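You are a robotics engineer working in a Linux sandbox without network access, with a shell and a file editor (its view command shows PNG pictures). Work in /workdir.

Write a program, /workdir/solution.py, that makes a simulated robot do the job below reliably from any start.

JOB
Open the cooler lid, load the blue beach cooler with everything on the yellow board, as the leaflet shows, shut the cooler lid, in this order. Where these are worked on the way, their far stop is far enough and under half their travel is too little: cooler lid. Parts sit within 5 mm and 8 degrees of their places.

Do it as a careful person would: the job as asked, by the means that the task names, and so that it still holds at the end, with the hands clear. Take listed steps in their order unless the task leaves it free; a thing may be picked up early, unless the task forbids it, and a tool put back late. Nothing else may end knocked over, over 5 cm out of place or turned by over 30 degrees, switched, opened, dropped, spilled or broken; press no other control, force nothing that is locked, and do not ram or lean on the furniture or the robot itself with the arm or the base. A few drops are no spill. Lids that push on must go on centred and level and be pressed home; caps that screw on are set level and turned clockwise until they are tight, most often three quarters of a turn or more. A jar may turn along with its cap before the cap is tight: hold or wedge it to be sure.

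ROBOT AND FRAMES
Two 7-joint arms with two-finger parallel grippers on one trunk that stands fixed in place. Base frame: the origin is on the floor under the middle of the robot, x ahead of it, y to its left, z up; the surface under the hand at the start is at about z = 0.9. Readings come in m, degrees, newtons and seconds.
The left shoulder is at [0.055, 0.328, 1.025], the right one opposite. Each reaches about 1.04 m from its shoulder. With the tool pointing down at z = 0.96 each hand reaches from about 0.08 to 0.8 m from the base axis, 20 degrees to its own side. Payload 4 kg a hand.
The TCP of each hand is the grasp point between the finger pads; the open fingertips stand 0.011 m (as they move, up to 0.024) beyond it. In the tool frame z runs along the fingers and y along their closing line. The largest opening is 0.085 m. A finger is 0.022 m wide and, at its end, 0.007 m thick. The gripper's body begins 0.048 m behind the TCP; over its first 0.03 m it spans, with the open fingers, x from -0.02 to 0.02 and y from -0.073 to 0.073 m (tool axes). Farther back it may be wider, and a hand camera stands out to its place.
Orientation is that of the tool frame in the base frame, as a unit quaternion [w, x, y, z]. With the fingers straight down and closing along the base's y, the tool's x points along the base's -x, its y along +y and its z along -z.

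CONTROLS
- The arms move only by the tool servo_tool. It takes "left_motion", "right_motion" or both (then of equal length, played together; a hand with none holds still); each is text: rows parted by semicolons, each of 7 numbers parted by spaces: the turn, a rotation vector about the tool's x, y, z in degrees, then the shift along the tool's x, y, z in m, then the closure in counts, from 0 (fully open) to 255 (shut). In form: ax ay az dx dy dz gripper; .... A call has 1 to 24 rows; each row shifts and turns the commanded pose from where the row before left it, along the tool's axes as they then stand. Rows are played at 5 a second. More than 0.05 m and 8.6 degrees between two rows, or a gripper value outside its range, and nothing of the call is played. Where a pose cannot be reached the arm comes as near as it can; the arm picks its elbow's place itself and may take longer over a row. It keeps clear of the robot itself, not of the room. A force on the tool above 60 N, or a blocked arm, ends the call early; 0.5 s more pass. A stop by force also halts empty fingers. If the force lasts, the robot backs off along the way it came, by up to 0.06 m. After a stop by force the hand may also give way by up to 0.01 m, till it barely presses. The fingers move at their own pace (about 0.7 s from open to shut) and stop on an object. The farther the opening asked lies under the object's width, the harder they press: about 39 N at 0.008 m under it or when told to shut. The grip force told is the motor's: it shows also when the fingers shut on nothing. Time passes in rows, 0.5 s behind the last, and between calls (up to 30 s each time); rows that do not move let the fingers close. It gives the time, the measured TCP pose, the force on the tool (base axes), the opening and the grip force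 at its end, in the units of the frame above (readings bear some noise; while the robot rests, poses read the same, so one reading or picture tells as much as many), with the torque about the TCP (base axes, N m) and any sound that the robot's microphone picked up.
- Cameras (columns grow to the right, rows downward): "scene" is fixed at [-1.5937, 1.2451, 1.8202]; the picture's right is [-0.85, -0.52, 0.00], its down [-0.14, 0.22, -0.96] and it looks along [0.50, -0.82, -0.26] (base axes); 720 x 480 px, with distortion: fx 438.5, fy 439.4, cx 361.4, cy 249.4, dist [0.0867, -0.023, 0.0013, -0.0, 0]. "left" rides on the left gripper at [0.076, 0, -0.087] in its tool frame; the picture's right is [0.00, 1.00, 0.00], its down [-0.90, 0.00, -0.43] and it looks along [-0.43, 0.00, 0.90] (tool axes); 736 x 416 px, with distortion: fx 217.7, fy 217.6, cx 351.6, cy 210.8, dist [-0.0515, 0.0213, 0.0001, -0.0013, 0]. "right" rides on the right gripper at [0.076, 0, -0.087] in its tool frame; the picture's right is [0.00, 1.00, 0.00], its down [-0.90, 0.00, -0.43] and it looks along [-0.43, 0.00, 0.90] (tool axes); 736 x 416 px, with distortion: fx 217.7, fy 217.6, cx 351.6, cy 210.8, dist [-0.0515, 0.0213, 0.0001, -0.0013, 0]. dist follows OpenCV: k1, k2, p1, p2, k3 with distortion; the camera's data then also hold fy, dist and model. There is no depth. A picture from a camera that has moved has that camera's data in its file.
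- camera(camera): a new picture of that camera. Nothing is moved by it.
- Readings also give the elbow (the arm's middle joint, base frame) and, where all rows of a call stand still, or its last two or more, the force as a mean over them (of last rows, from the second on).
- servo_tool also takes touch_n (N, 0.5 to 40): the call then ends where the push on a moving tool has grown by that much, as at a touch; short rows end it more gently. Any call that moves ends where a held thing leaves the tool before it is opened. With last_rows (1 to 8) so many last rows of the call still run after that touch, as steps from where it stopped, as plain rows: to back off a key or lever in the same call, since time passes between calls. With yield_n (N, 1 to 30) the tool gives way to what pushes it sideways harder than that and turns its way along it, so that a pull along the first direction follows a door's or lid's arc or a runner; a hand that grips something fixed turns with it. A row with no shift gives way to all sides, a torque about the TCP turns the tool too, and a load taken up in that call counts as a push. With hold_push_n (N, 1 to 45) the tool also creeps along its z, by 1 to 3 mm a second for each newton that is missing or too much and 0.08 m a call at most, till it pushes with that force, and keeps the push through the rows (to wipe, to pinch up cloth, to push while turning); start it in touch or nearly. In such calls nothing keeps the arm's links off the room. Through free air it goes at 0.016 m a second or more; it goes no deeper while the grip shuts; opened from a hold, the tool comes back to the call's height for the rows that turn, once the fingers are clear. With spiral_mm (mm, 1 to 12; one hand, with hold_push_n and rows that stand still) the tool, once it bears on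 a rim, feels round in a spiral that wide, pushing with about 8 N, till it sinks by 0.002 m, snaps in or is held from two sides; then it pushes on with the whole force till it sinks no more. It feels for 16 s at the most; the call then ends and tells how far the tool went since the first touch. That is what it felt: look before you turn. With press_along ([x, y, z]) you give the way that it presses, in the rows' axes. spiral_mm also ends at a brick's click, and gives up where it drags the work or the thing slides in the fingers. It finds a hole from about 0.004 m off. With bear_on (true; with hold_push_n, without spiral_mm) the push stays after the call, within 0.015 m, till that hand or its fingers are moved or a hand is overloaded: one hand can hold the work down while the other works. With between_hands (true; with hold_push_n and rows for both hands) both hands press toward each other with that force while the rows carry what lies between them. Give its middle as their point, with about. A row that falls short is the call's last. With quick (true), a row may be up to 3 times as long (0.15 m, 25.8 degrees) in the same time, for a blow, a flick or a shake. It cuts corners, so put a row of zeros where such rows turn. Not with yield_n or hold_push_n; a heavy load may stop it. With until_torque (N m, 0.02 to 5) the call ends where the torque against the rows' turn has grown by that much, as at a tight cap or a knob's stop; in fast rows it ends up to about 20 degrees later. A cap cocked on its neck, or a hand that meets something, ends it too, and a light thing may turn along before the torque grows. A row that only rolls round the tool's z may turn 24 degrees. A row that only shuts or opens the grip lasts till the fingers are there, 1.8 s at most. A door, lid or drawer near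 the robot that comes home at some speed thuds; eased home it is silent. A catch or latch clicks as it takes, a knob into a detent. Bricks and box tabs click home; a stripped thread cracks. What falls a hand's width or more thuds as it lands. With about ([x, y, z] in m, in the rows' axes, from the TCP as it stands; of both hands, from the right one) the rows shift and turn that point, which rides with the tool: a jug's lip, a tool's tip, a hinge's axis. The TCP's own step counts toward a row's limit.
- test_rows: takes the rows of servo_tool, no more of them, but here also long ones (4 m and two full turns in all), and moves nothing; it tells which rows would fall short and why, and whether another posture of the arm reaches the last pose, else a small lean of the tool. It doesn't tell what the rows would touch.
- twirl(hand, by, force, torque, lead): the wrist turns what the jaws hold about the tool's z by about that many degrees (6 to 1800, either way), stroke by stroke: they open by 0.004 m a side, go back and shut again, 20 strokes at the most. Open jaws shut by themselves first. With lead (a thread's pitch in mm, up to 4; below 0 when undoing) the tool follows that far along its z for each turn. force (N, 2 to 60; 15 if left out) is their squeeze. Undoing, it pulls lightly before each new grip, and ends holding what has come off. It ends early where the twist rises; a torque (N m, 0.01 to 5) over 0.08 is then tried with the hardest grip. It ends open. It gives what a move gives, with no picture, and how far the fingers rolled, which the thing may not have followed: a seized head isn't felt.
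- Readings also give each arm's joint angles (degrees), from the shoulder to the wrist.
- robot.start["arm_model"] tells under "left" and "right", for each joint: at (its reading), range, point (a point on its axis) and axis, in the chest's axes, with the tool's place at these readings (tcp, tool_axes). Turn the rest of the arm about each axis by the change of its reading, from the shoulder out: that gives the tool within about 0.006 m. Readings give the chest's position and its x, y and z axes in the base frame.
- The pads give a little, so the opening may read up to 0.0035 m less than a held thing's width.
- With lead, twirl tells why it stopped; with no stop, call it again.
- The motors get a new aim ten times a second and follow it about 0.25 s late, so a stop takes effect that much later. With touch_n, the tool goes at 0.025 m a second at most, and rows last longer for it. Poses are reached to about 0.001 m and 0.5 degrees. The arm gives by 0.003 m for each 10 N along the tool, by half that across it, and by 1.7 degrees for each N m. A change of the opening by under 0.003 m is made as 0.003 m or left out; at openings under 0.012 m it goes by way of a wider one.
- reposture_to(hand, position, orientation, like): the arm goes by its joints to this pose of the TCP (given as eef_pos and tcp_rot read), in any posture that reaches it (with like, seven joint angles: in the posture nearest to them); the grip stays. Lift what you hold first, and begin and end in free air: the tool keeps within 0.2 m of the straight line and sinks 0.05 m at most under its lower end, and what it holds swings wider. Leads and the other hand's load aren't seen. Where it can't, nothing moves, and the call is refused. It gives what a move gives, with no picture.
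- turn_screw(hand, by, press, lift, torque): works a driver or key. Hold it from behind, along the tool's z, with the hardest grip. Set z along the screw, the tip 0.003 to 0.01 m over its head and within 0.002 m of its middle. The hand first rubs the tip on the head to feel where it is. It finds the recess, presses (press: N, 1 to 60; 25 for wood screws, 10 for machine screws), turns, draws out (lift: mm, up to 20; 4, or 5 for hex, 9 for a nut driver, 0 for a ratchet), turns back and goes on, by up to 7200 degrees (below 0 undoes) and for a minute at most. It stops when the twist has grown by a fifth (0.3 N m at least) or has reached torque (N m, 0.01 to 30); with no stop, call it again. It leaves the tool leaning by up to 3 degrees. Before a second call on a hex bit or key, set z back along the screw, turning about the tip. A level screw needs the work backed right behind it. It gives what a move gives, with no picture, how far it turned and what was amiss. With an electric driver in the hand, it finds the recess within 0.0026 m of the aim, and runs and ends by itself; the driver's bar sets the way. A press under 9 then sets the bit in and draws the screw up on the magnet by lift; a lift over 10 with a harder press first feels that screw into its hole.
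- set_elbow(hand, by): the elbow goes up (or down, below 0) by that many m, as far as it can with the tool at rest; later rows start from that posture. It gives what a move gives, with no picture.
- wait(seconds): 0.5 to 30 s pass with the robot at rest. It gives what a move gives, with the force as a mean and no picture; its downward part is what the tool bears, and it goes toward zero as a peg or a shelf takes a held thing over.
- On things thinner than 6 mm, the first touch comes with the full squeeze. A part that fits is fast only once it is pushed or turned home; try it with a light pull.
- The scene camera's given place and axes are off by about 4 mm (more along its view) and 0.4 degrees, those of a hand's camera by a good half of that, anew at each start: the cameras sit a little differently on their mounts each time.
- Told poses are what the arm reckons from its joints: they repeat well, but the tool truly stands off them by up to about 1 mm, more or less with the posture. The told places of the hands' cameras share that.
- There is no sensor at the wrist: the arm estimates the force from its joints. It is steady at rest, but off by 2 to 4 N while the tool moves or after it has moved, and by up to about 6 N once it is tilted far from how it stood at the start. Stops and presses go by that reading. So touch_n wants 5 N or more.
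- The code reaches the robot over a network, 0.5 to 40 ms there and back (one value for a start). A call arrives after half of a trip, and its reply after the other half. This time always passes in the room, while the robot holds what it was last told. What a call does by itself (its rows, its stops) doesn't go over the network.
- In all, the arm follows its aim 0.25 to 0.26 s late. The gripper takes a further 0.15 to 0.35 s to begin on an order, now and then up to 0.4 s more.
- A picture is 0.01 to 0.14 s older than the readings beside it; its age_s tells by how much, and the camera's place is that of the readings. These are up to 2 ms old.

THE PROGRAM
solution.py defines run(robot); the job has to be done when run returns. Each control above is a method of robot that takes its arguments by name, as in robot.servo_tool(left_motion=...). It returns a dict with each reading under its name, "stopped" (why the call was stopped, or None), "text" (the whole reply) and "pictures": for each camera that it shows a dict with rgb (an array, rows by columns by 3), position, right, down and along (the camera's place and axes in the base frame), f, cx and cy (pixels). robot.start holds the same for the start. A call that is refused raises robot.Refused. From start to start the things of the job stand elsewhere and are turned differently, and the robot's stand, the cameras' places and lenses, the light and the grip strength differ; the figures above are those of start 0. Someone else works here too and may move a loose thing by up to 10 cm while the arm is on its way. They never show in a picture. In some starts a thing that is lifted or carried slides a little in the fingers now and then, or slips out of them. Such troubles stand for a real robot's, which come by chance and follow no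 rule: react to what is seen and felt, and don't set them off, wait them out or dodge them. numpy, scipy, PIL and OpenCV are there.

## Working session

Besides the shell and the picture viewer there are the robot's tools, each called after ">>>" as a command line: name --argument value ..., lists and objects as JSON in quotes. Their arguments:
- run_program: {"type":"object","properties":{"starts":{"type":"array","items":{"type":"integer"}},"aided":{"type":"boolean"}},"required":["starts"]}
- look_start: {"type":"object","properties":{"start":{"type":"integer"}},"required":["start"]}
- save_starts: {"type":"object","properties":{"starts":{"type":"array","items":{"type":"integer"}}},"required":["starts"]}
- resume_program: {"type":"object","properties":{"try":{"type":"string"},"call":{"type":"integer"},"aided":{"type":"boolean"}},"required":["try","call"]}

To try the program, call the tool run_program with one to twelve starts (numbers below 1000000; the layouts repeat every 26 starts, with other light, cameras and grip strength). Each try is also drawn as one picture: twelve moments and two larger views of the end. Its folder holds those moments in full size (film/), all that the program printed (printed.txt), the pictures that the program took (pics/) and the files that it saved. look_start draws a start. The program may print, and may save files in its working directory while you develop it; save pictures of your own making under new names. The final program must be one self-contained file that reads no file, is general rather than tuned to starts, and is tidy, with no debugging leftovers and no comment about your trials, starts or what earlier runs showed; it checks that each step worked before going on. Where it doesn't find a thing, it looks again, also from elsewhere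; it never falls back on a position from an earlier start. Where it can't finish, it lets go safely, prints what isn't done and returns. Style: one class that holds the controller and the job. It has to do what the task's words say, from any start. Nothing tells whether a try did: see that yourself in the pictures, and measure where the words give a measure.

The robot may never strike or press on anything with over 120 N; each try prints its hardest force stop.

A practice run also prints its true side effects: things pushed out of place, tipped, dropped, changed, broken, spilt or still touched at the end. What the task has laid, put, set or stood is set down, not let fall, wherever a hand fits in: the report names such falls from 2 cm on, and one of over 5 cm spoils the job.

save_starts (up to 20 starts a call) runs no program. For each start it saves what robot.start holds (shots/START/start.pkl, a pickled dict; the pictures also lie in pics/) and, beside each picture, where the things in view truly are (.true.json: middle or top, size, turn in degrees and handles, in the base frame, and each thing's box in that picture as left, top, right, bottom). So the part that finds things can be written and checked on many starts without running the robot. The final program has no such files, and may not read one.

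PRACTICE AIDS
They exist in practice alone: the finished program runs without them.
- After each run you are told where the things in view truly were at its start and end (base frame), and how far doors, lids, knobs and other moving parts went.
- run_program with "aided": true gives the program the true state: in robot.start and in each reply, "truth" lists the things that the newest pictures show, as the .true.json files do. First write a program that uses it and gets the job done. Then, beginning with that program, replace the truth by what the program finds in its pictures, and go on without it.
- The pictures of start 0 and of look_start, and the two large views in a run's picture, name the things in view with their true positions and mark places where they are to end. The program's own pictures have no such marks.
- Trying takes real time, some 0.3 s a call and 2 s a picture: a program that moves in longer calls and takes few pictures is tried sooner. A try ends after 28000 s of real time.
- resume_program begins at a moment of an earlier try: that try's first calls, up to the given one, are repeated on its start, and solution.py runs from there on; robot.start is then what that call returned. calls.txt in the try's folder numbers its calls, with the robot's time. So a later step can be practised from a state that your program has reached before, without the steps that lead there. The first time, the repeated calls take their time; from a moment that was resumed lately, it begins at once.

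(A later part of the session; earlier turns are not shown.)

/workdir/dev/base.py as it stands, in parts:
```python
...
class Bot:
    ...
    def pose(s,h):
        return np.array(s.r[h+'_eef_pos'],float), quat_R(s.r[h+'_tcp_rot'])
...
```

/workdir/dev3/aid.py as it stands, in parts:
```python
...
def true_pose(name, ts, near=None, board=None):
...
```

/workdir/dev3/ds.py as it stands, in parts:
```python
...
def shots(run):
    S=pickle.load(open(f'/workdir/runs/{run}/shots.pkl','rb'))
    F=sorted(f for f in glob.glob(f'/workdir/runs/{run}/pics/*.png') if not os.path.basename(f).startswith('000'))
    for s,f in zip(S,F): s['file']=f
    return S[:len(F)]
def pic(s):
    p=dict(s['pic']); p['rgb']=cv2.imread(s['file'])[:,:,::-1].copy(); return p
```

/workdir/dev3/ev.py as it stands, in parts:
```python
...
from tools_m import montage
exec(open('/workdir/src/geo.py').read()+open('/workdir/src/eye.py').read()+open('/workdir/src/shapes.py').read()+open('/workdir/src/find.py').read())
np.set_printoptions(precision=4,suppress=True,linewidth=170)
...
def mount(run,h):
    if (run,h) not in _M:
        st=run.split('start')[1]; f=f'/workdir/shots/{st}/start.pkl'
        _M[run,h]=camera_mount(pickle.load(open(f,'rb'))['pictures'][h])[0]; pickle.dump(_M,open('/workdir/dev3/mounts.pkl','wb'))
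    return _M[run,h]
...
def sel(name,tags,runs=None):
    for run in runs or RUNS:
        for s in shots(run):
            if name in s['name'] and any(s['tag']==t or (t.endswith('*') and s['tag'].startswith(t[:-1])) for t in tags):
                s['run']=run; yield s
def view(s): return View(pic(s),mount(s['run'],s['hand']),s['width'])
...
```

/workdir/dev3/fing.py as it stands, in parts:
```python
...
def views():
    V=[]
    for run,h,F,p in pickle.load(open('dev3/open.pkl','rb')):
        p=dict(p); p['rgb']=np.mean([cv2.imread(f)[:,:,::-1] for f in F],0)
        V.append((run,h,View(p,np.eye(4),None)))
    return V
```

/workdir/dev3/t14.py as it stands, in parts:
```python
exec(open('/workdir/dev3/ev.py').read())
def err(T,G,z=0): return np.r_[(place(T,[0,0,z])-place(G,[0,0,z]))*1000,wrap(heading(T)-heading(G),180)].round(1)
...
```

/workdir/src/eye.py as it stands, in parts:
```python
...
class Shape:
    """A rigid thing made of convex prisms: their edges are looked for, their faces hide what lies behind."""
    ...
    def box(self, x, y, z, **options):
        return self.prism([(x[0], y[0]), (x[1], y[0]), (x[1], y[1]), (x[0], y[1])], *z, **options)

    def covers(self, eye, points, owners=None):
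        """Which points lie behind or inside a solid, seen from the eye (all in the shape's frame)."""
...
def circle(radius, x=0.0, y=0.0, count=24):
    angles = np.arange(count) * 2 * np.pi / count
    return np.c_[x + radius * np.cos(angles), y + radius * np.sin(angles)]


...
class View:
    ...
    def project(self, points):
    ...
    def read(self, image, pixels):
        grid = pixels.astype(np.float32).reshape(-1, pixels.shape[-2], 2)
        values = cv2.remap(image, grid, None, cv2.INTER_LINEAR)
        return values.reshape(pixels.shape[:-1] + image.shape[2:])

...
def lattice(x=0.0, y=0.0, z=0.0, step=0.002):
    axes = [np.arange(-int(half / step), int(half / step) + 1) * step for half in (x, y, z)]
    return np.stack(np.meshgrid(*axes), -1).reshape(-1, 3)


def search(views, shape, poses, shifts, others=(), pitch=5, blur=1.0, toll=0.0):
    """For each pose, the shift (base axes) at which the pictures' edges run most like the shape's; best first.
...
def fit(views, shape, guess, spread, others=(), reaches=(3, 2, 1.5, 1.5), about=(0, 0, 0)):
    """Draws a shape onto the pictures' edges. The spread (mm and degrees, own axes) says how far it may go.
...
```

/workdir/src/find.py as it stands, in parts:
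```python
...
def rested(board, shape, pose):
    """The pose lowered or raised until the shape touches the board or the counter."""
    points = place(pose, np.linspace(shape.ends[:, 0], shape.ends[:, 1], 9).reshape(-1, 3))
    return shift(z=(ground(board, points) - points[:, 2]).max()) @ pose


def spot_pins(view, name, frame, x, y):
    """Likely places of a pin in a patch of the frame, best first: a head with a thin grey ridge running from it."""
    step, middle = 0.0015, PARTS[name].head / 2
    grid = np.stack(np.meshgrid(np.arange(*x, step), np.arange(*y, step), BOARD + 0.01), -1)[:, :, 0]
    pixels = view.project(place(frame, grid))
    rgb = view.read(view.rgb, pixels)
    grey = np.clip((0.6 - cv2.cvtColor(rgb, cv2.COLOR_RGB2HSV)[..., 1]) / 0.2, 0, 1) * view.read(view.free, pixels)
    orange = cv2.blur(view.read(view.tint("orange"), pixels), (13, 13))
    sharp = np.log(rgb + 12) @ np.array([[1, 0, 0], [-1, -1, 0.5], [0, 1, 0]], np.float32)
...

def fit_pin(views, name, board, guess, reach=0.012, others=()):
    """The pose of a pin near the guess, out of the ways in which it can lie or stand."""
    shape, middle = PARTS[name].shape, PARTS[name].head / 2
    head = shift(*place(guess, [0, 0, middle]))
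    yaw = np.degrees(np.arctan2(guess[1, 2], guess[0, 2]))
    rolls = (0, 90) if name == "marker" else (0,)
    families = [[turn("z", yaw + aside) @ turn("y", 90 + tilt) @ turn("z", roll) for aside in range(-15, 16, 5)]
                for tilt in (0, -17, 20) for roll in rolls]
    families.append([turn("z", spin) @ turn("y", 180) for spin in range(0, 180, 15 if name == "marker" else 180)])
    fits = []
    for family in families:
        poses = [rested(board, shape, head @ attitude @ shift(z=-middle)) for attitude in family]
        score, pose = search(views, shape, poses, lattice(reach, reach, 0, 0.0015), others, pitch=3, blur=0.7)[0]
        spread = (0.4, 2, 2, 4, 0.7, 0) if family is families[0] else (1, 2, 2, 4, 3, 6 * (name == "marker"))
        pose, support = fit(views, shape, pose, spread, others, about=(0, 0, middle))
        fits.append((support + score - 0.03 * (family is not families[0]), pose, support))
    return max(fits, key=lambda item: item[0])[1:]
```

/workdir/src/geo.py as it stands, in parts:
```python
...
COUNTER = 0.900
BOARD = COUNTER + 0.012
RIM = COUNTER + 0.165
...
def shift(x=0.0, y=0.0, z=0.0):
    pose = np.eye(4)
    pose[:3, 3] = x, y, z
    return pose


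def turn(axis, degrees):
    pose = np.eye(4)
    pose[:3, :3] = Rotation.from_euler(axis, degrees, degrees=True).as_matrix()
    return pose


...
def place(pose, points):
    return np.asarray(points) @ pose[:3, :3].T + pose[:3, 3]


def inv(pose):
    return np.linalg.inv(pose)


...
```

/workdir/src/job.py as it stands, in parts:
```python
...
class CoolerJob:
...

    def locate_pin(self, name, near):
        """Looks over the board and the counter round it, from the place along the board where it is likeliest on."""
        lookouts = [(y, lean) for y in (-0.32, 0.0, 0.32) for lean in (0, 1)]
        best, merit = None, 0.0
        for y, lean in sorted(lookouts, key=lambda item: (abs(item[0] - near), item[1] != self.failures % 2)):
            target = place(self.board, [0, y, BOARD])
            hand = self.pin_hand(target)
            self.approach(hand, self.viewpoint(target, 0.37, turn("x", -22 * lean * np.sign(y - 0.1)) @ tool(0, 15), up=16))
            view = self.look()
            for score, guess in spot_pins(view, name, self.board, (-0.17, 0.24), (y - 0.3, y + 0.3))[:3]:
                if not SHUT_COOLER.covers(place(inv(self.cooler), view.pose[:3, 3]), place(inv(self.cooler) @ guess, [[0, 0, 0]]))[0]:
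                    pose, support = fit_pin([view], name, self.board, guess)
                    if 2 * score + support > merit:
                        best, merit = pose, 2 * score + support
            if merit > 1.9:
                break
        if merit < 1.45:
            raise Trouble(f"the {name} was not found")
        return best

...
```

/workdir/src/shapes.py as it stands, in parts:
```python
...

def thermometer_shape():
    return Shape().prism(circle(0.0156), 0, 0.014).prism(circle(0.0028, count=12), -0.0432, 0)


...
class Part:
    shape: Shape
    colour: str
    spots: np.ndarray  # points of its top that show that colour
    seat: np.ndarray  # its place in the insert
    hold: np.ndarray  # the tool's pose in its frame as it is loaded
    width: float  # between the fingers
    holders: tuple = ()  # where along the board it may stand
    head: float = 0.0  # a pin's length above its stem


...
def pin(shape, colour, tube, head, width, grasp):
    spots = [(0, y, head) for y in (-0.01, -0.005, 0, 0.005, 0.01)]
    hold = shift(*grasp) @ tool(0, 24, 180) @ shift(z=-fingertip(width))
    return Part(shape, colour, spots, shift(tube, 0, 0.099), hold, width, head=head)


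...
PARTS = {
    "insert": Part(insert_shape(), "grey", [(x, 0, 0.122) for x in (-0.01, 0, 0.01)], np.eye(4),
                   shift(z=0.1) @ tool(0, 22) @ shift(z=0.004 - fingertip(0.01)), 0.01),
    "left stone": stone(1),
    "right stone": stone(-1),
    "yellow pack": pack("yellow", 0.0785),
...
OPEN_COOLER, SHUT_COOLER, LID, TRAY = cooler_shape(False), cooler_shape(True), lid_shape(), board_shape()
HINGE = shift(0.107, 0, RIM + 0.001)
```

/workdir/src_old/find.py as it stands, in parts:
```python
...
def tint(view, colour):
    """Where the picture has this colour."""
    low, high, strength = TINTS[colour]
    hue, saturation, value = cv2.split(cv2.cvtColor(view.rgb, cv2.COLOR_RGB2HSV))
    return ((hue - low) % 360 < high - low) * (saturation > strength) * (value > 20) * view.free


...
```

View /workdir/v/a.png

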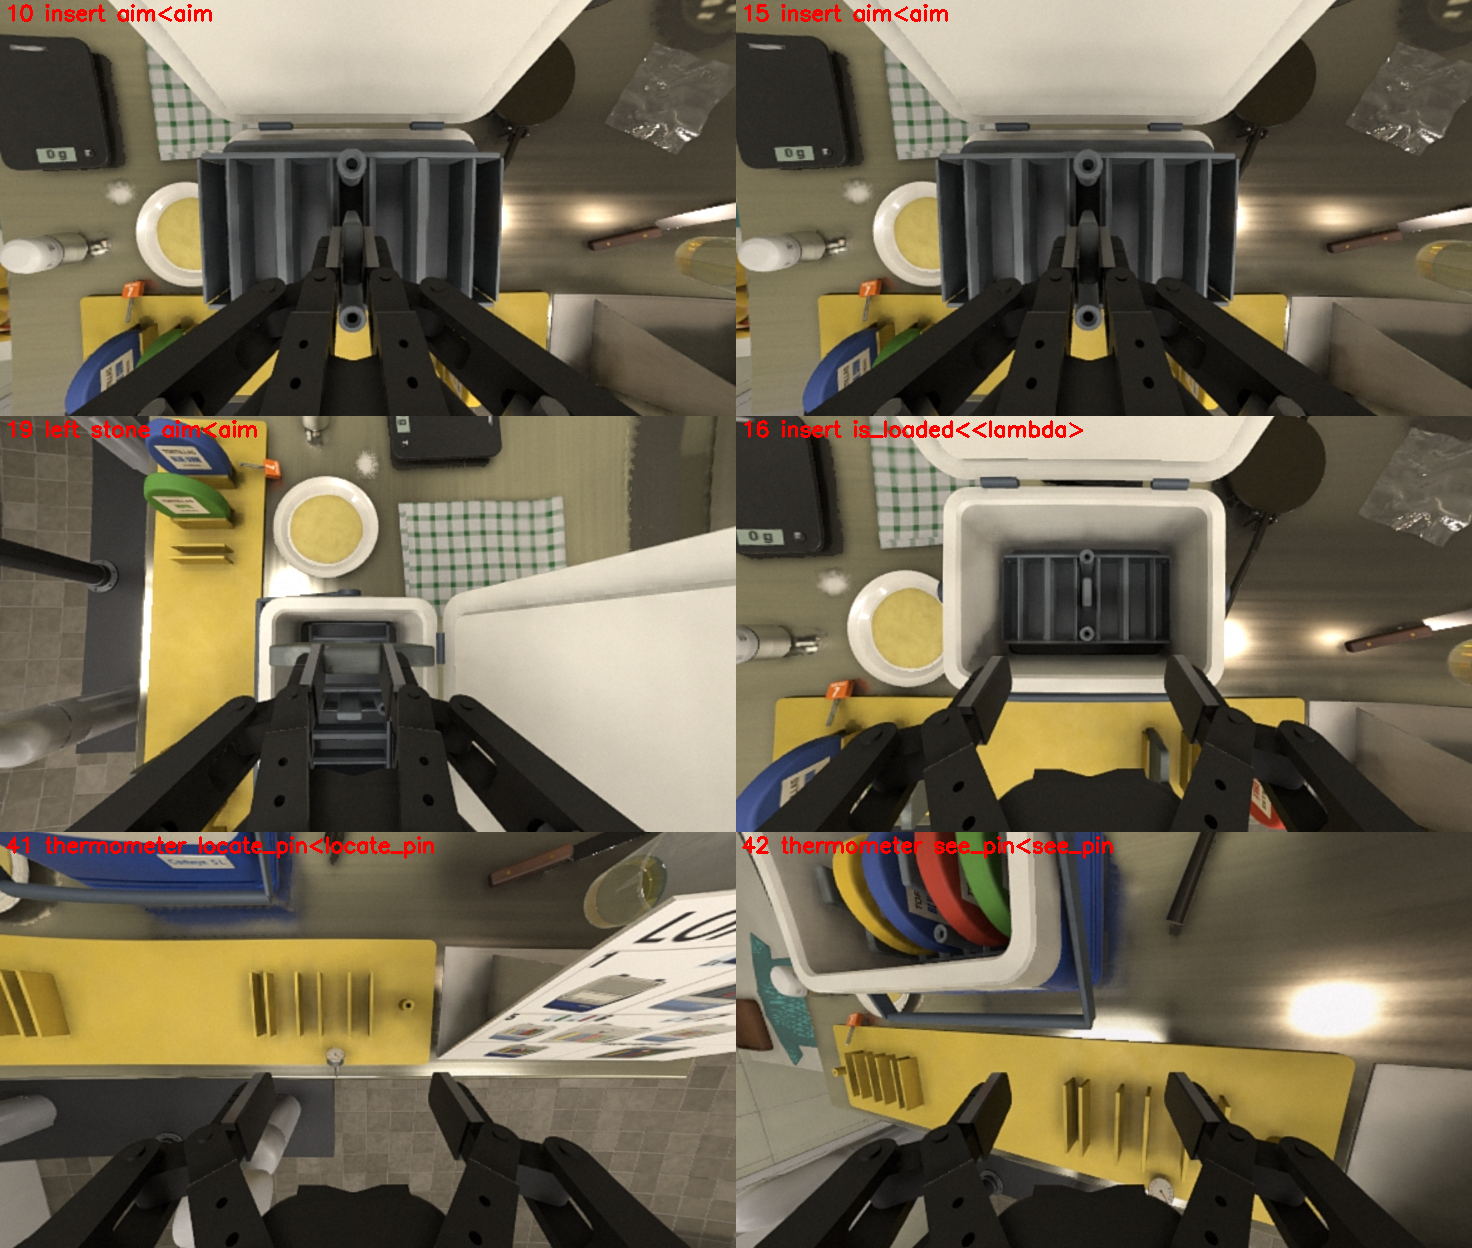

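```bash
cd /workdir && sed -n 18,52p src/shapes.py; cat > dev3/u1.py <<'E'
exec(open('/workdir/dev3/ev.py').read())
run='020_start0'
S=shots(run); ims=[]
for i,s in enumerate(S):
    if s['tag'].startswith('locate_pin') and i<62:
        s['run']=run; v=view(s); board=s['board']
        im=cv2.cvtColor(pic(s)['rgb'],cv2.COLOR_RGB2BGR).copy()
        yc=place(inv(board),v.pose[:3,3])[1]
        out=[]
        for sc,g in spot_pins(v,'thermometer',board,(-0.17,0.24),(-0.62,0.62))[:5]:
            p,su=fit_pin([v],'thermometer',board,g); u=v.project(g[:3,3]).astype(int)
            cv2.circle(im,tuple(map(int,u)),12,(255,0,255),1); cv2.putText(im,f"{sc:.2f} {su:.2f}",(int(u[0])+12,int(u[1])),0,0.45,(255,0,255),1)
            out.append((round(float(sc),2),round(su,2),place(inv(board),p[:3,3]).round(2)))
        print(i,out); ims.append(im)
ims=ims[:6]
cv2.imwrite('v/a.png',np.vstack([np.hstack(ims[k:k+2]) for k in range(0,len(ims)-1,2)]))
E
python3 dev3/u1.py
```

```text
def finger_shape():
    ends = np.r_[FINGER_EDGES, FINGER_EDGES * [1, -1, 1, 1, -1, 1]]
    return Shape().edges(ends[:, :3], ends[:, 3:], [1, 0, 0], [1, 0, 0], True)


def lid_shape():
    shape = Shape().prism(rounded(0.1055, 0.144, 0.027), RIM + 0.005, RIM + 0.0223)
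    return shape.box((-0.1237, -0.1), (-0.04, 0.04), (RIM + 0.0108, RIM + 0.0155))


def cooler_shape(shut):
    if shut:
        return lid_shape().prism(rounded(0.104, 0.144, 0.025), RIM - 0.036, RIM)
    shape = Shape().prism(rounded(0.104, 0.144, 0.025), RIM - 0.036, RIM, hides=False).drawn(rounded(0.0856, 0.125, 0.014), RIM)
    for side in (1, -1):
        shape.box(sorted((0.0865 * side, 0.103 * side)), (-0.13, 0.13), (COUNTER, RIM - 0.001), seen=False)
        shape.box((-0.09, 0.09), sorted((0.126 * side, 0.143 * side)), (COUNTER, RIM - 0.001), seen=False)
    return shape


def board_shape():
    shape = Shape().prism(rounded(0.105, 0.46, 0.013), COUNTER, BOARD)
    for side in (1, -1):
        for y in (0.169, 0.191, 0.238, 0.272, 0.318, 0.352):
            shape.box((-0.05, 0.05), (y * side - 0.0023, y * side + 0.0023), (BOARD, BOARD + 0.0325))
        shape.prism(circle(0.0085, 0, 0.41 * side, 12), BOARD, BOARD + 0.032)
    return shape


def insert_shape():
    shape = Shape().prism(rounded(0.0835, 0.1232, 0.0135), 0, 0.016).box((-0.0153, 0.0153), (-0.005, 0.005), (0.02, 0.122))
    for side in (1, -1):
        shape.box(sorted((0.0593 * side, 0.0633 * side)), (-0.122, 0.122), (0.016, 0.055))
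        for y, half in ((0.0156, 0.0013), (0.0561, 0.0037), (0.0977, 0.0015), (0.1207, 0.0014)):
            shape.box((-0.0593, 0.0593), (y * side - half, y * side + half), (0.016, 0.055))
5 [(0.67, np.float64(0.83), array([-0.1 , -0.43,  0.92])), (0.64, np.float64(0.49), array([0.17, 0.1 , 0.91])), (0.6, np.float64(0.64), array([ 0.17, -0.19,  0.92])), (0.6, np.float64(0.51), array([-0.1 , -0.06,  0.93])), (0.59, np.float64(0.49), array([-0.1 , -0.59,  0.91]))]
41 [(0.62, np.float64(0.4), array([0.17, 0.1 , 0.91])), (0.59, np.float64(0.5), array([-0.08, -0.61,  0.92])), (0.59, np.float64(0.72), array([ 0.17, -0.19,  0.92])), (0.57, np.float64(0.47), array([ 0.21, -0.12,  0.91])), (0.55, np.float64(0.4), array([0.17, 0.15, 0.92]))]
44 [(0.77, np.float64(0.41), array([ 0.11, -0.57,  0.92])), (0.65, np.float64(0.37), array([-0.07, -0.6 ,  0.91])), (0.65, np.float64(0.34), array([ 0.14, -0.57,  0.92])), (0.59, np.float64(0.42), array([-0.02, -0.63,  0.91])), (0.59, np.float64(0.33), array([ 0.22, -0.08,  0.92]))]
47 [(0.64, np.float64(0.43), array([0.18, 0.1 , 0.91])), (0.63, np.float64(0.35), array([-0.  , -0.59,  0.91])), (0.62, np.float64(0.52), array([ 0.01, -0.58,  0.92])), (0.59, np.float64(0.38), array([0.15, 0.16, 0.91])), (0.59, np.float64(0.43), array([-0.01, -0.62,  0.91]))]
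48 [(0.67, np.float64(0.5), array([ 0.01, -0.57,  0.91])), (0.63, np.float64(0.44), array([ 0.08, -0.61,  0.91])), (0.62, np.float64(0.48), array([ 0.  , -0.6 ,  0.91])), (0.62, np.float64(0.49), array([ 0.  , -0.6 ,  0.92])), (0.61, np.float64(0.3), array([ 0.21, -0.08,  0.92]))]
49 [(0.67, np.float64(0.4), array([ 0.22, -0.28,  0.91])), (0.57, np.float64(0.41), array([0.17, 0.42, 0.92])), (0.55, np.float64(0.29), array([0.12, 0.21, 0.92])), (0.55, np.float64(0.42), array([-0.02, -0.58,  0.91])), (0.55, np.float64(0.41), array([0.2 , 0.13, 0.91]))]
50 [(0.65, np.float64(0.48), array([ 0.22, -0.1 ,  0.91])), (0.57, np.float64(0.28), array([0.18, 0.15, 0.91])), (0.57, np.float64(0.4), array([0.15, 0.14, 0.91])), (0.56, np.float64(0.34), array([0.12, 0.17, 0.91])), (0.52, np.float64(0.35), array([0.2 , 0.11, 0.91]))]
51 [(0.48, np.float64(0.64), array([0.11, 0.36, 0.91])), (0.47, np.float64(0.4), array([0.17, 0.03, 0.91])), (0.46, np.float64(0.49), array([0.25, 0.  , 0.91])), (0.44, np.float64(0.46), array([0.12, 0.27, 0.92])), (0.44, np.float64(0.4), array([0.07, 0.35, 0.92]))]
52 [(0.58, np.float64(0.27), array([0.17, 0.34, 0.91])), (0.55, np.float64(0.34), array([0.2 , 0.34, 0.92])), (0.55, np.float64(0.3), array([0.12, 0.28, 0.92])), (0.54, np.float64(0.38), array([0.15, 0.31, 0.91])), (0.46, np.float64(0.53), array([0.11, 0.36, 0.92]))]
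55 [(0.66, np.float64(0.39), array([ 0.02, -0.59,  0.91])), (0.65, np.float64(0.47), array([ 0.08, -0.61,  0.91])), (0.62, np.float64(0.45), array([ 0.  , -0.61,  0.91])), (0.62, np.float64(0.52), array([ 0.  , -0.6 ,  0.92])), (0.61, np.float64(0.31), array([ 0.22, -0.07,  0.92]))]
56 [(0.63, np.float64(0.39), array([-0.01, -0.6 ,  0.92])), (0.63, np.float64(0.51), array([ 0.01, -0.58,  0.92])), (0.62, np.float64(0.42), array([0.17, 0.1 , 0.91])), (0.61, np.float64(0.69), array([ 0.16, -0.19,  0.92])), (0.56, np.float64(0.45), array([ 0.21, -0.12,  0.91]))]
59 [(0.64, np.float64(0.52), array([ 0.01, -0.58,  0.92])), (0.63, np.float64(0.41), array([0.18, 0.1 , 0.91])), (0.62, np.float64(0.37), array([-0.01, -0.6 ,  0.92])), (0.58, np.float64(0.44), array([-0.01, -0.61,  0.91])), (0.57, np.float64(0.64), array([ 0.17, -0.19,  0.92]))]
60 [(0.66, np.float64(0.52), array([ 0.01, -0.57,  0.92])), (0.65, np.float64(0.48), array([ 0.08, -0.61,  0.91])), (0.63, np.float64(0.48), array([-0.02, -0.61,  0.91])), (0.62, np.float64(0.5), array([ 0.  , -0.6 ,  0.92])), (0.61, np.float64(0.34), array([-0.01, -0.59,  0.91]))]
61 [(0.59, np.float64(0.39), array([-0.01, -0.58,  0.91])), (0.59, np.float64(0.36), array([0.18, 0.13, 0.91])), (0.58, np.float64(0.31), array([0.12, 0.18, 0.92])), (0.56, np.float64(0.3), array([0.17, 0.42, 0.91])), (0.56, np.float64(0.43), array([ 0.21, -0.21,  0.91]))]
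```

View /workdir/v/a.png

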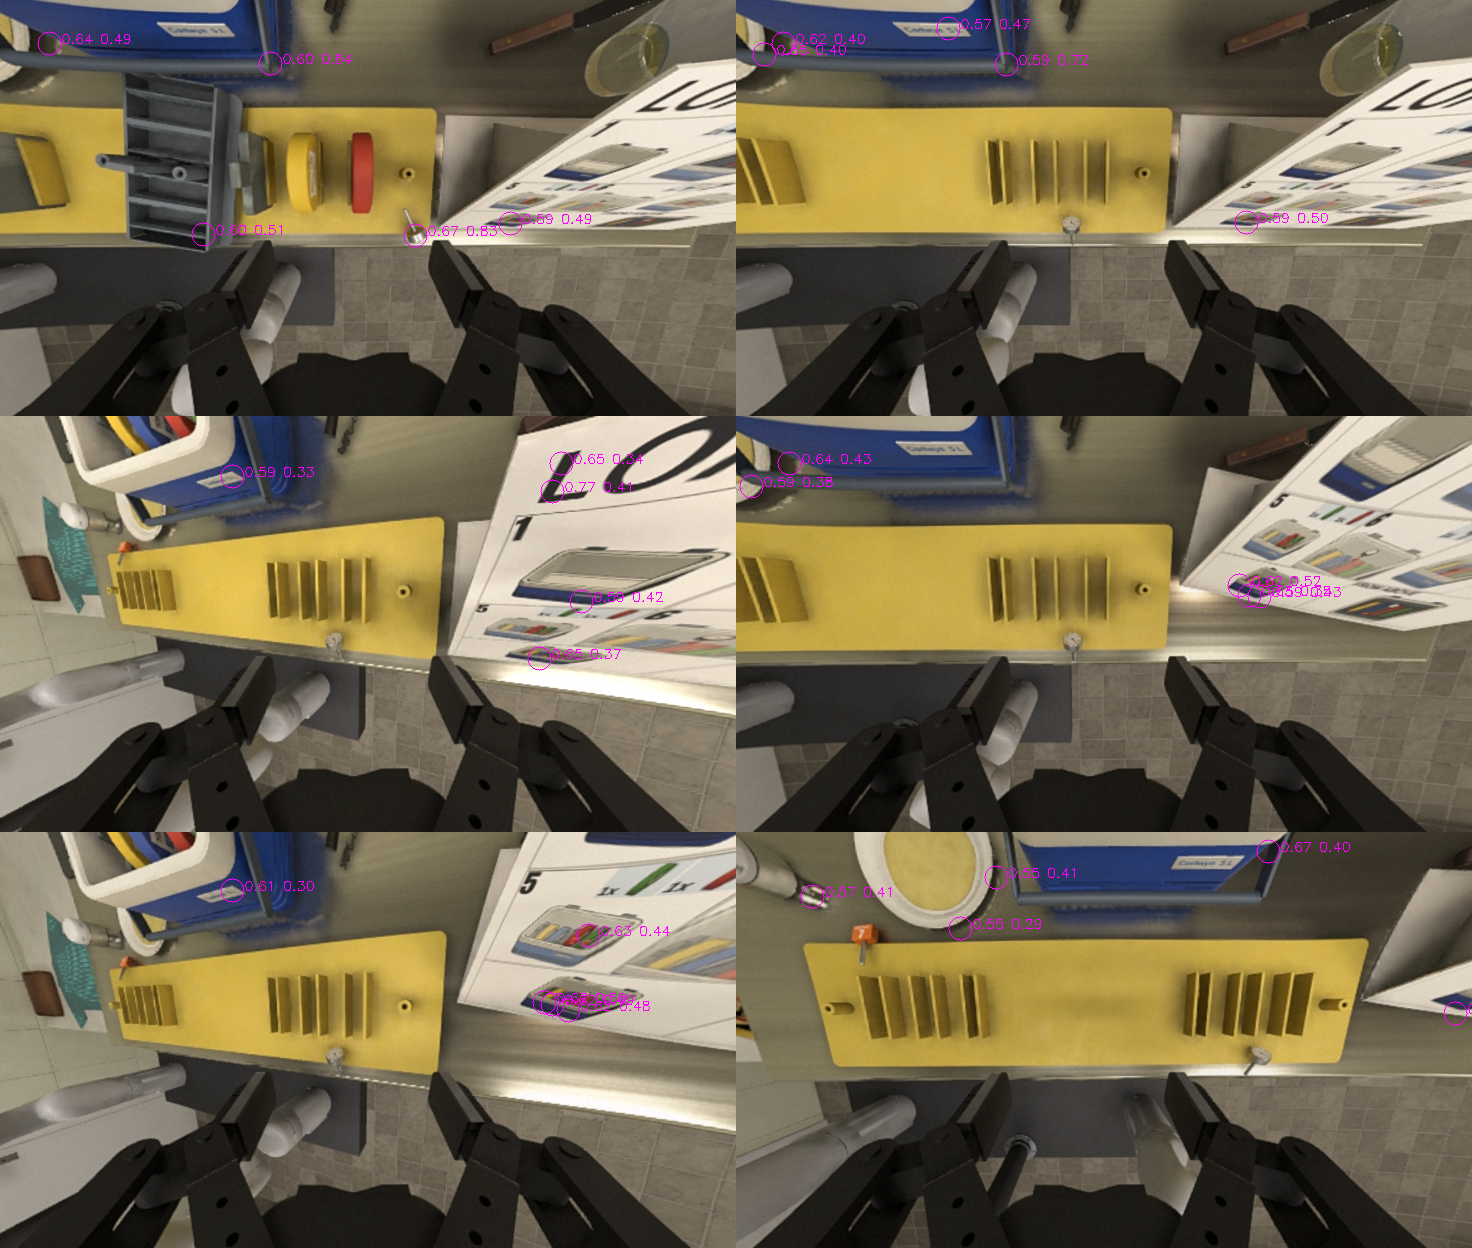

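```bash
cd /workdir && grep -h "MOVED" -B3 -A3 runs/01[78]*/log.txt | grep -E "see|MOVED" | cut -c1-150; cat dev3/ds.py; python3 - <<'E'
p='/workdir/src/find.py'; s=open(p).read()
a=s.index('def spot_pins'); b=s.index('def fit_pin')
s=s[:a]+'''def spot_pins(view, name, board, x, y):
    """Likely places of a pin in a patch of the board's frame, best first: a head with a thin grey ridge running from it."""
    step, middle = 0.0015, PARTS[name].head / 2
    grid = np.stack(np.meshgrid(np.arange(*x, step), np.arange(*y, step), BOARD + 0.01), -1)[:, :, 0]
    pixels = view.project(place(board, grid))
    rgb, free = view.read(view.rgb, pixels), view.read(view.free, pixels)
    grey = np.clip((0.6 - cv2.cvtColor(rgb, cv2.COLOR_RGB2HSV)[..., 1]) / 0.2, 0, 1) * free
    sharp = np.log(rgb + 12) @ np.array([[1, 0, 0], [-1, -1, 0.5], [0, 1, 0]], np.float32)
    soft = cv2.GaussianBlur(sharp, (0, 0), 1.5)
    inside = np.clip(np.minimum(0.105 - abs(grid[..., 0]), 0.46 - abs(grid[..., 1])) / 0.006, 0, 1).astype(np.float32)

    def at(image, away):
        return cv2.warpAffine(image, np.c_[np.eye(2), -away / step], image.shape[1::-1], borderMode=cv2.BORDER_REPLICATE)

    def ridge(image, away):
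        strength = np.maximum(((image - at(image, away)) * (image - at(image, -away))).sum(2), 0)
        return grey * strength / (strength + 0.04)

    if name == "marker":
        blob = cv2.blur(view.read(view.tint("orange"), pixels), (13, 13))
    else:
        yellow, known = (sum(at(image * inside, away) for away in circle(0.025, count=16)) for image in (1 - grey, free))
        blob = cv2.blur(grey * inside, (9, 9)) * np.minimum(yellow / np.maximum(known, 6), 1) ** 3
    scores = []
    for along in circle(1.0, count=48):
        across = along[::-1] * [1, -1]
        line = ridge(sharp, 0.007 * across)
        stem = sum(at(line, (middle + far) * along) for far in (0.009, 0.016, 0.023, 0.03, 0.037)) / 5
        stem = np.maximum(stem - 0.5 * at(line, (middle + 0.057) * along), 0)
        scores.append(blob * (0.4 + 0.6 * stem))
        if name == "thermometer":
            slab = ridge(soft, 0.017 * along)
            disc = (at(slab, 0.009 * across) + at(slab, -0.009 * across) + ridge(soft, 0.023 * across)) / 3
            scores[-1] = np.maximum(scores[-1], stem * disc * (0.7 + 0.3 * cv2.dilate(inside, np.ones((21, 21)))))
    best, way = np.sqrt(np.max(scores, 0)), np.argmax(scores, 0) * 7.5
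    peaks = (best == cv2.dilate(best, np.ones((21, 21)))) & (best > 0.35)
    found = [(score, board @ shift(*point) @ turn("z", yaw + 180) @ turn("y", 90) @ shift(z=-middle))
             for score, point, yaw in zip(best[peaks], grid[peaks], way[peaks])]
    return sorted(found, key=lambda item: -item[0])


'''+s[b:]
s=s.replace("for tilt in (0, -17, 20) for roll in rolls]","for tilt in (0, -17, -32, 20) for roll in rolls]")
open(p,'w').write(s)
p='/workdir/src/shapes.py'; s=open(p).read()
s=s.replace('''HINGE = shift(''','''COOLER_BULK = Shape().box((-0.105, 0.105), (-0.145, 0.145), (COUNTER, RIM)).box((-0.145, 0), (-0.165, 0.165), (0.97, 1.03))
HINGE = shift(''')
open(p,'w').write(s)
E
cat > dev3/u2.py <<'E'
exec(open('/workdir/dev3/ev.py').read())
from multiprocessing import Pool
name='thermometer'
items=list(sel(name,['far','early']))+[s for s in sel(name,['locate_pin*'],[r for r in sys.argv[1:]])][:8]
def job(s):
    v=view(s); board=s.get('board')
    if board is None:
        board=true_pose('board',s['truth'])
    cooler=s.get('cooler'); 
    if cooler is None: cooler=true_pose('open cooler',s['truth'])
    t=[t for t in s['truth'] if 'thermo' in t['name']]
    if not t or board is None: return s['run'],s['tag'],'no truth'
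    c=np.array(t[0]['centre']); T=[];F=[]
    t0=time.process_time()
    sp=spot_pins(v,name,board,(-0.17,0.24),(-0.49,0.0))
    if cooler is not None: sp=[(a,g) for a,g in sp if not COOLER_BULK.covers(place(inv(cooler),v.pose[:3,3]),place(inv(cooler)@g,[[0,0,0]]))[0]]
    for sc,g in sp[:3]:
        p,su=fit_pin([v],name,board,g); e=np.linalg.norm(place(p,[0,0,-0.015])-c)
        (T if np.linalg.norm(g[:3,3]-c)<0.035 else F).append((round(float(sc),2),round(float(su),2),round(float(2*sc+su),2),round(e*1000) if e<0.05 else tuple(map(float,place(inv(board),p[:3,3]).round(2)[:2]))))
    return s['run'],s['tag'][:6],T,sorted(F,key=lambda f:-f[2])[:1],round(time.process_time()-t0,1)
cv2.setNumThreads(1)
for s in items: mount(s['run'],s['hand'])
with Pool(2) as P:
    for r in P.map(job,items): print(*r)
E
python3 dev3/u2.py 020_start0
```

```text
       see marker laid near [([0.365, 0.016, 0.918], 10.0, 90)]
   ## MOVED laid marker
       see marker again [([0.33, 0.01, 0.918], 10.0, 90)]
       see marker laid near [([0.429, -0.084, 0.918], 11.0, 90)]
   ## MOVED laid marker
       see marker again [([0.418, -0.162, 0.918], 15.0, 90)]
import pickle,glob,json,cv2,numpy as np,os
def shots(run):
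    S=pickle.load(open(f'/workdir/runs/{run}/shots.pkl','rb'))
    F=sorted(f for f in glob.glob(f'/workdir/runs/{run}/pics/*.png') if not os.path.basename(f).startswith('000'))
    for s,f in zip(S,F): s['file']=f
    return S[:len(F)]
def pic(s):
    p=dict(s['pic']); p['rgb']=cv2.imread(s['file'])[:,:,::-1].copy(); return p
017_start0 early [(0.72, 0.63, 2.06, 3), (0.66, 0.39, 1.71, 10)] [(0.56, 0.44, 1.56, (0.02, -0.01))] 0.9
017_start0 far [(0.77, 0.73, 2.27, 2)] [(0.39, 0.29, 1.07, (0.03, -0.45))] 0.8
017_start3 early [(0.59, 0.43, 1.62, 26)] [(0.57, 0.46, 1.6, (0.04, -0.27))] 0.8
017_start3 far [(0.73, 0.73, 2.19, 2)] [(0.4, 0.51, 1.31, (-0.1, -0.39))] 0.8
017_start6 early [(0.74, 0.64, 2.12, 1)] [(0.49, 0.63, 1.62, (-0.06, -0.1))] 0.8
017_start6 far [(0.81, 0.78, 2.39, 2)] [(0.44, 0.33, 1.21, (0.06, -0.46))] 0.8
017_start7 early [(0.82, 0.57, 2.21, 2), (0.57, 0.37, 1.52, 4)] [(0.54, 0.41, 1.49, (-0.0, -0.27))] 0.8
017_start7 far [(0.82, 0.63, 2.28, 2), (0.54, 0.4, 1.48, 11)] [(0.41, 0.4, 1.23, 36)] 0.8
018_start10 early [(0.91, 0.63, 2.44, 1), (0.67, 0.38, 1.72, 16)] [(0.59, 0.39, 1.57, (0.02, -0.26))] 0.8
018_start10 far [(0.86, 0.56, 2.29, 1), (0.68, 0.4, 1.77, 9)] [(0.45, 0.39, 1.3, 25)] 0.8
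018_start11 early [(0.65, 0.62, 1.92, 2), (0.64, 0.38, 1.65, 18)] [(0.6, 0.44, 1.64, (0.02, -0.26))] 0.8
018_start11 far [(0.68, 0.37, 1.73, 18), (0.62, 0.67, 1.91, 1)] [(0.44, 0.33, 1.21, 40)] 0.8
018_start12 early [(0.88, 0.45, 2.21, 3), (0.63, 0.35, 1.61, 10)] [(0.69, 0.58, 1.97, (0.08, -0.12))] 0.8
018_start12 far [(0.87, 0.67, 2.4, 2), (0.64, 0.39, 1.66, 13)] [(0.46, 0.42, 1.35, (-0.15, -0.33))] 0.9
018_start13 early [(0.92, 0.75, 2.6, 1), (0.55, 0.43, 1.53, 14)] [(0.53, 0.39, 1.45, (-0.01, -0.27))] 0.9
018_start13 far [(0.83, 0.72, 2.37, 1), (0.57, 0.43, 1.58, 7)] [(0.53, 0.42, 1.48, 23)] 0.9
018_start15 early [(0.84, 0.6, 2.27, 2)] [(0.63, 0.45, 1.71, (0.03, -0.27))] 0.8
018_start15 far [(0.82, 0.64, 2.28, 1), (0.51, 0.49, 1.51, 1)] [(0.45, 0.28, 1.18, (0.03, -0.45))] 0.8
018_start2 early [(0.86, 0.71, 2.42, 3), (0.57, 0.45, 1.59, 7)] [(0.52, 0.66, 1.69, (-0.04, -0.08))] 0.8
018_start2 far [(0.87, 0.66, 2.41, 3), (0.67, 0.52, 1.86, 8)] [(0.44, 0.36, 1.24, (-0.1, -0.41))] 0.8
018_start4 early [(0.96, 0.54, 2.47, 1), (0.63, 0.4, 1.66, 10)] [(0.49, 0.76, 1.73, (-0.05, -0.08))] 0.8
018_start4 far [(0.92, 0.6, 2.45, 2), (0.64, 0.39, 1.66, 6)] [(0.48, 0.43, 1.39, (-0.12, -0.16))] 0.8
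018_start5 early [(0.88, 0.61, 2.37, 3), (0.68, 0.37, 1.73, 21)] [(0.65, 0.52, 1.83, (0.08, -0.12))] 0.9
018_start5 far [(0.81, 0.64, 2.26, 1), (0.66, 0.39, 1.71, 17)] [(0.57, 0.43, 1.57, 25)] 0.8
018_start8 early [(0.84, 0.58, 2.27, 1), (0.63, 0.42, 1.69, 11)] [(0.57, 0.34, 1.48, (-0.01, -0.27))] 0.8
018_start9 early [(0.93, 0.61, 2.46, 1), (0.7, 0.45, 1.85, 9)] [(0.65, 0.32, 1.63, (-0.01, -0.25))] 0.8
018_start9 far [(0.9, 0.66, 2.46, 2), (0.67, 0.37, 1.72, 9)] [(0.46, 0.27, 1.19, 45)] 0.8
020_start0 locate [(0.68, 0.81, 2.16, 2)] [(0.7, 0.51, 1.91, (0.03, -0.25))] 0.8
020_start0 locate [(0.68, 0.63, 1.99, 30)] [(0.35, 0.57, 1.28, (-0.08, -0.47))] 0.8
020_start0 locate [(0.67, 0.38, 1.73, 31)] [(0.35, 0.45, 1.15, (0.21, -0.3))] 0.8
020_start0 locate [(0.68, 0.74, 2.1, 1)] [] 0.7
020_start0 locate [(0.68, 0.44, 1.8, 8)] [(0.35, 0.53, 1.24, (0.0, -0.47))] 0.7
020_start0 locate [(0.7, 0.61, 2.01, 25)] [(0.47, 0.3, 1.25, (0.0, -0.44))] 0.8
020_start0 locate [(0.77, 0.73, 2.27, 1)] [(0.38, 0.39, 1.14, (0.14, -0.18))] 0.8
020_start0 locate [(0.77, 0.54, 2.08, 13)] [(0.35, 0.45, 1.15, 40)] 0.8
```

```bash
cd /workdir && python3 - <<'E'
p='/workdir/src/find.py'; s=open(p).read()
s=s.replace('''def fit_pin(views, name, board, guess, reach=0.012, others=()):
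    """The pose of a pin near the guess, out of the ways in which it can lie or stand."""''','''def fit_pin(views, name, board, guess, yaws=range(-15, 16, 5)):
    """The pose of a pin near the guess, out of the ways in which it can lie or stand."""''')
s=s.replace("for aside in range(-15, 16, 5)]","for aside in yaws]")
s=s.replace("lattice(reach, reach, 0, 0.0015), others, pitch=3","lattice(0.012, 0.012, 0, 0.0015), pitch=3").replace("fit(views, shape, pose, spread, others, about=(0, 0, middle))","fit(views, shape, pose, spread, about=(0, 0, middle))")
open(p,'w').write(s)
E
cat > dev3/u3.py <<'E'
exec(open('/workdir/dev3/ev.py').read())
from multiprocessing import Pool
name=sys.argv[1]
items=list(sel(name,['mid','laid mid']))+[s for s in sel(name,['locate_pin*'],[r for r in sys.argv[2:]])][:8]
def job(s):
    v=view(s); board=s.get('board')
    if board is None: board=true_pose('board',s['truth'])
    t=[t for t in s['truth'] if name in t['name']]
    if not t or board is None: return s['run'],s['tag'],'no truth'
    t=t[0]; c=np.array(t['centre']); x,y,_=place(inv(board),c)
    sp=spot_pins(v,name,board,(x-0.09,x+0.09),(y-0.09,y+0.09))
    if not sp: return s['run'],'none'
    out=[]
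    for yaws in (range(-15,16,5),range(0,360,8)):
        t0=time.process_time(); p,su=fit_pin([v],name,board,sp[0][1],yaws); e=np.linalg.norm(place(p,[0,0,t['size'][2]/2-0.044])-c)
        out.append((round(float(su),2),round(e*1000),round(np.degrees(np.arccos(p[2,2]))),round(time.process_time()-t0,1)))
    return s['run'],s['tag'][:8],t['tilt'],round(float(sp[0][0]),2),out
cv2.setNumThreads(1)
for s in items: mount(s['run'],s['hand'])
with Pool(2) as P:
    for r in P.map(job,items): print(*r)
E
python3 dev3/u3.py thermometer 020_start0
```

```text
017_start0 mid 90 0.77 [(0.58, 3, 90, 0.1), (0.6, 1, 90, 0.2)]
017_start0 mid 90 0.87 [(0.56, 2, 90, 0.1), (0.56, 2, 90, 0.2)]
017_start0 laid mid 90 0.94 [(0.84, 2, 90, 0.1), (0.84, 2, 90, 0.2)]
017_start3 mid 90 0.78 [(0.72, 0, 90, 0.1), (0.59, 1, 90, 0.2)]
017_start3 mid 90 0.84 [(0.49, 2, 90, 0.1), (0.49, 2, 90, 0.2)]
017_start3 laid mid 90 0.92 [(0.82, 1, 90, 0.1), (0.82, 1, 90, 0.2)]
017_start6 mid 90 0.82 [(0.68, 1, 90, 0.1), (0.68, 1, 90, 0.2)]
017_start6 mid 90 0.88 [(0.47, 1, 90, 0.1), (0.55, 1, 90, 0.2)]
017_start6 laid mid 90 0.95 [(0.79, 1, 90, 0.1), (0.79, 1, 90, 0.2)]
017_start7 mid 90 0.86 [(0.71, 2, 90, 0.1), (0.69, 2, 90, 0.2)]
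017_start7 laid mid 90 0.94 [(0.79, 1, 90, 0.1), (0.79, 1, 90, 0.2)]
018_start10 mid 90 0.88 [(0.6, 1, 90, 0.1), (0.59, 1, 90, 0.2)]
018_start10 laid mid 90 0.88 [(0.84, 2, 90, 0.1), (0.84, 2, 90, 0.2)]
018_start11 mid 90 0.71 [(0.6, 1, 90, 0.1), (0.57, 1, 90, 0.2)]
018_start11 laid mid 90 0.89 [(0.85, 1, 90, 0.1), (0.85, 1, 90, 0.2)]
018_start12 mid 90 0.88 [(0.74, 2, 90, 0.1), (0.74, 2, 90, 0.2)]
018_start12 laid mid 90 0.88 [(0.81, 1, 90, 0.1), (0.81, 1, 90, 0.2)]
018_start13 mid 90 0.86 [(0.71, 2, 90, 0.1), (0.68, 2, 90, 0.2)]
018_start13 laid mid 90 0.94 [(0.81, 2, 90, 0.1), (0.81, 2, 90, 0.2)]
018_start15 mid 90 0.84 [(0.5, 3, 90, 0.1), (0.49, 2, 90, 0.2)]
018_start15 laid mid 90 0.88 [(0.82, 1, 90, 0.1), (0.82, 1, 90, 0.2)]
018_start2 mid 90 0.92 [(0.54, 2, 90, 0.1), (0.54, 2, 90, 0.2)]
018_start2 none
018_start2 mid 90 0.92 [(0.44, 3, 90, 0.1), (0.44, 5, 90, 0.2)]
018_start2 laid mid 90 0.93 [(0.8, 1, 90, 0.1), (0.8, 1, 90, 0.3)]
018_start4 mid 90 0.96 [(0.63, 1, 90, 0.1), (0.63, 1, 90, 0.2)]
018_start4 laid mid 90 0.95 [(0.82, 1, 90, 0.1), (0.82, 1, 90, 0.2)]
018_start5 mid 90 0.85 [(0.78, 2, 90, 0.1), (0.78, 2, 90, 0.2)]
018_start5 laid mid 90 0.94 [(0.85, 1, 90, 0.1), (0.85, 1, 90, 0.3)]
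018_start9 mid 90 0.93 [(0.71, 1, 90, 0.1), (0.71, 1, 90, 0.2)]
018_start9 laid mid 90 0.94 [(0.79, 1, 90, 0.1), (0.79, 1, 90, 0.3)]
020_start0 locate_p 90 0.67 [(0.83, 2, 90, 0.1), (0.75, 3, 90, 0.2)]
020_start0 locate_p 58 0.67 [(0.58, 30, 179, 0.1), (0.71, 1, 58, 0.2)]
020_start0 locate_p 58 0.67 [(0.39, 31, 179, 0.1), (0.59, 21, 58, 0.2)]
020_start0 locate_p 58 0.68 [(0.76, 1, 59, 0.1), (0.76, 1, 59, 0.2)]
020_start0 locate_p 58 0.68 [(0.44, 8, 58, 0.1), (0.44, 9, 58, 0.2)]
020_start0 locate_p 58 0.7 [(0.6, 25, 110, 0.1), (0.75, 2, 58, 0.2)]
020_start0 locate_p 58 0.78 [(0.79, 3, 59, 0.1), (0.79, 3, 59, 0.2)]
020_start0 locate_p 58 0.77 [(0.53, 13, 90, 0.1), (0.63, 1, 58, 0.1)]
```

```bash
cd /workdir && python3 - <<'E'
p='/workdir/src/find.py'; s=open(p).read()
a=s.index('def fit_pin')
s=s[:a]+'''def fit_pin(views, name, board, guess):
    """The pose of a pin whose head is near the guess's, out of the ways in which it can lie or stand."""
    part, middle = PARTS[name], PARTS[name].head / 2
    head = shift(*place(guess, [0, 0, middle]))
    rolls = (0, 90) if name == "marker" else (0,)
    families = [[turn("z", yaw) @ turn("y", 90 + tilt) @ turn("z", roll) for yaw in range(0, 360, 6)]
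                for tilt in (0, -17, -32, 20) for roll in rolls]
    families.append([turn("z", spin) @ turn("y", 180) for spin in range(0, 180, 15 if name == "marker" else 180)])
    body, yellow = np.r_[part.spots, lattice(z=0.015, step=0.005) - [0, 0, 0.024]], views[-1].tint("yellow")
    fits = []
    for family in families:
        poses = [rested(board, part.shape, head @ attitude @ shift(z=-middle)) for attitude in family]
        spread = (0.4, 2, 2, 4, 0.7, 0) if family is families[0] else (1, 2, 2, 4, 3, 6 * (name == "marker"))
        for score, pose in search(views, part.shape, poses, lattice(0.012, 0.012, 0, 0.0015), pitch=3, blur=0.7)[:2]:
            pose, support = fit(views, part.shape, pose, spread, about=(0, 0, middle))
            bare = views[-1].read(yellow, views[-1].project(place(pose, body))).mean()
            fits.append((support + score - 0.3 * bare - 0.03 * (family is not families[0]), pose, support))
    return max(fits, key=lambda item: item[0])[1:]
'''
open(p,'w').write(s)
p='/workdir/src/shapes.py'; s=open(p).read()
s=s.replace("spots = [(0, y, head) for y in (-0.01, -0.005, 0, 0.005, 0.01)]","spots = [(0, y, head * share) for y in (-0.01, 0, 0.01) for share in (0.3, 0.8)]")
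s=s.replace("# points of its top that show that colour","# points that show that colour from above")
open(p,'w').write(s)
p='dev3/u3.py'; s=open(p).read()
s=s.replace("for yaws in (range(-15,16,5),range(0,360,8)):","for yaws in (0,):").replace("sp[0][1],yaws)","sp[0][1])")
open(p,'w').write(s)
E
python3 dev3/u3.py thermometer 020_start0 | awk '{printf "%s;  ", $0} NR%2==0{print ""}'; echo;  python3 dev3/u3.py marker | awk '{printf "%s;  ", $0} NR%2==0{print ""}'
```

```text
017_start0 mid 90 0.77 [(0.59, 3, 90, 0.3)];  017_start0 mid 90 0.87 [(0.56, 2, 90, 0.3)];  
017_start0 laid mid 90 0.94 [(0.82, 2, 90, 0.4)];  017_start3 mid 90 0.78 [(0.72, 0, 90, 0.3)];  
017_start3 mid 90 0.84 [(0.55, 1, 90, 0.3)];  017_start3 laid mid 90 0.92 [(0.81, 1, 90, 0.3)];  
017_start6 mid 90 0.82 [(0.66, 1, 90, 0.3)];  017_start6 mid 90 0.88 [(0.56, 1, 90, 0.3)];  
017_start6 laid mid 90 0.95 [(0.79, 1, 90, 0.3)];  017_start7 mid 90 0.86 [(0.71, 2, 90, 0.3)];  
017_start7 laid mid 90 0.94 [(0.79, 1, 90, 0.4)];  018_start10 mid 90 0.88 [(0.61, 1, 90, 0.3)];  
018_start10 laid mid 90 0.88 [(0.83, 2, 90, 0.4)];  018_start11 mid 90 0.71 [(0.59, 1, 90, 0.3)];  
018_start11 laid mid 90 0.89 [(0.83, 1, 90, 0.4)];  018_start12 mid 90 0.88 [(0.74, 2, 90, 0.3)];  
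018_start12 laid mid 90 0.88 [(0.82, 1, 90, 0.4)];  018_start13 mid 90 0.86 [(0.7, 2, 90, 0.3)];  
018_start13 laid mid 90 0.94 [(0.8, 2, 90, 0.4)];  018_start15 mid 90 0.84 [(0.49, 2, 90, 0.3)];  
018_start15 laid mid 90 0.88 [(0.81, 1, 90, 0.4)];  018_start2 mid 90 0.92 [(0.59, 2, 90, 0.3)];  
018_start2 none;  018_start2 mid 90 0.92 [(0.46, 4, 90, 0.3)];  
018_start2 laid mid 90 0.93 [(0.8, 1, 90, 0.3)];  018_start4 mid 90 0.96 [(0.62, 1, 90, 0.3)];  
018_start4 laid mid 90 0.95 [(0.81, 1, 90, 0.4)];  018_start5 mid 90 0.85 [(0.76, 2, 90, 0.3)];  
018_start5 laid mid 90 0.94 [(0.84, 1, 90, 0.3)];  018_start9 mid 90 0.93 [(0.71, 1, 90, 0.3)];  
018_start9 laid mid 90 0.94 [(0.79, 1, 90, 0.3)];  020_start0 locate_p 90 0.67 [(0.76, 3, 90, 0.3)];  
020_start0 locate_p 58 0.67 [(0.74, 1, 58, 0.3)];  020_start0 locate_p 58 0.67 [(0.65, 2, 58, 0.3)];  
020_start0 locate_p 58 0.68 [(0.74, 1, 59, 0.3)];  020_start0 locate_p 58 0.68 [(0.61, 1, 59, 0.3)];  
020_start0 locate_p 58 0.7 [(0.74, 2, 58, 0.3)];  020_start0 locate_p 58 0.78 [(0.79, 3, 59, 0.3)];  
020_start0 locate_p 58 0.77 [(0.68, 10, 59, 0.2)];  
017_start0 mid no truth;  017_start3 mid 90 0.73 [(0.65, 2, 90, 0.7)];  
017_start3 laid mid 90 0.8 [(0.81, 2, 90, 0.8)];  017_start6 mid no truth;  
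017_start6 laid mid 90 0.82 [(0.84, 2, 90, 0.8)];  017_start7 mid 112 0.89 [(0.62, 6, 90, 0.7)];  
017_start7 laid mid 90 0.75 [(0.85, 1, 90, 0.8)];  018_start10 mid no truth;  
018_start10 laid mid 90 0.72 [(0.8, 3, 90, 0.8)];  018_start11 mid no truth;  
018_start11 laid mid 90 0.74 [(0.76, 2, 90, 0.8)];  018_start12 mid 90 0.83 [(0.71, 1, 90, 0.7)];  
018_start12 laid mid 90 0.7 [(0.76, 1, 90, 0.8)];  018_start12 mid 90 0.75 [(0.71, 2, 90, 0.7)];  
018_start12 laid mid 90 0.71 [(0.79, 1, 90, 0.8)];  018_start13 mid no truth;  
018_start13 laid mid 90 0.84 [(0.8, 2, 90, 0.8)];  018_start15 mid no truth;  
018_start15 laid mid 90 0.73 [(0.84, 2, 90, 0.8)];  018_start2 mid no truth;  
018_start2 none;  018_start2 mid no truth;  
018_start2 none;  018_start2 mid no truth;  
018_start2 none;  018_start2 mid no truth;  
018_start2 none;  018_start5 mid no truth;  
018_start5 laid mid 90 0.75 [(0.83, 2, 90, 0.8)];  018_start9 mid no truth;  
018_start9 laid mid 90 0.8 [(0.83, 2, 90, 0.8)];  018_start9 mid 90 0.8 [(0.72, 2, 90, 0.7)];  
018_start9 laid mid 90 0.79 [(0.82, 1, 90, 0.8)];  
```

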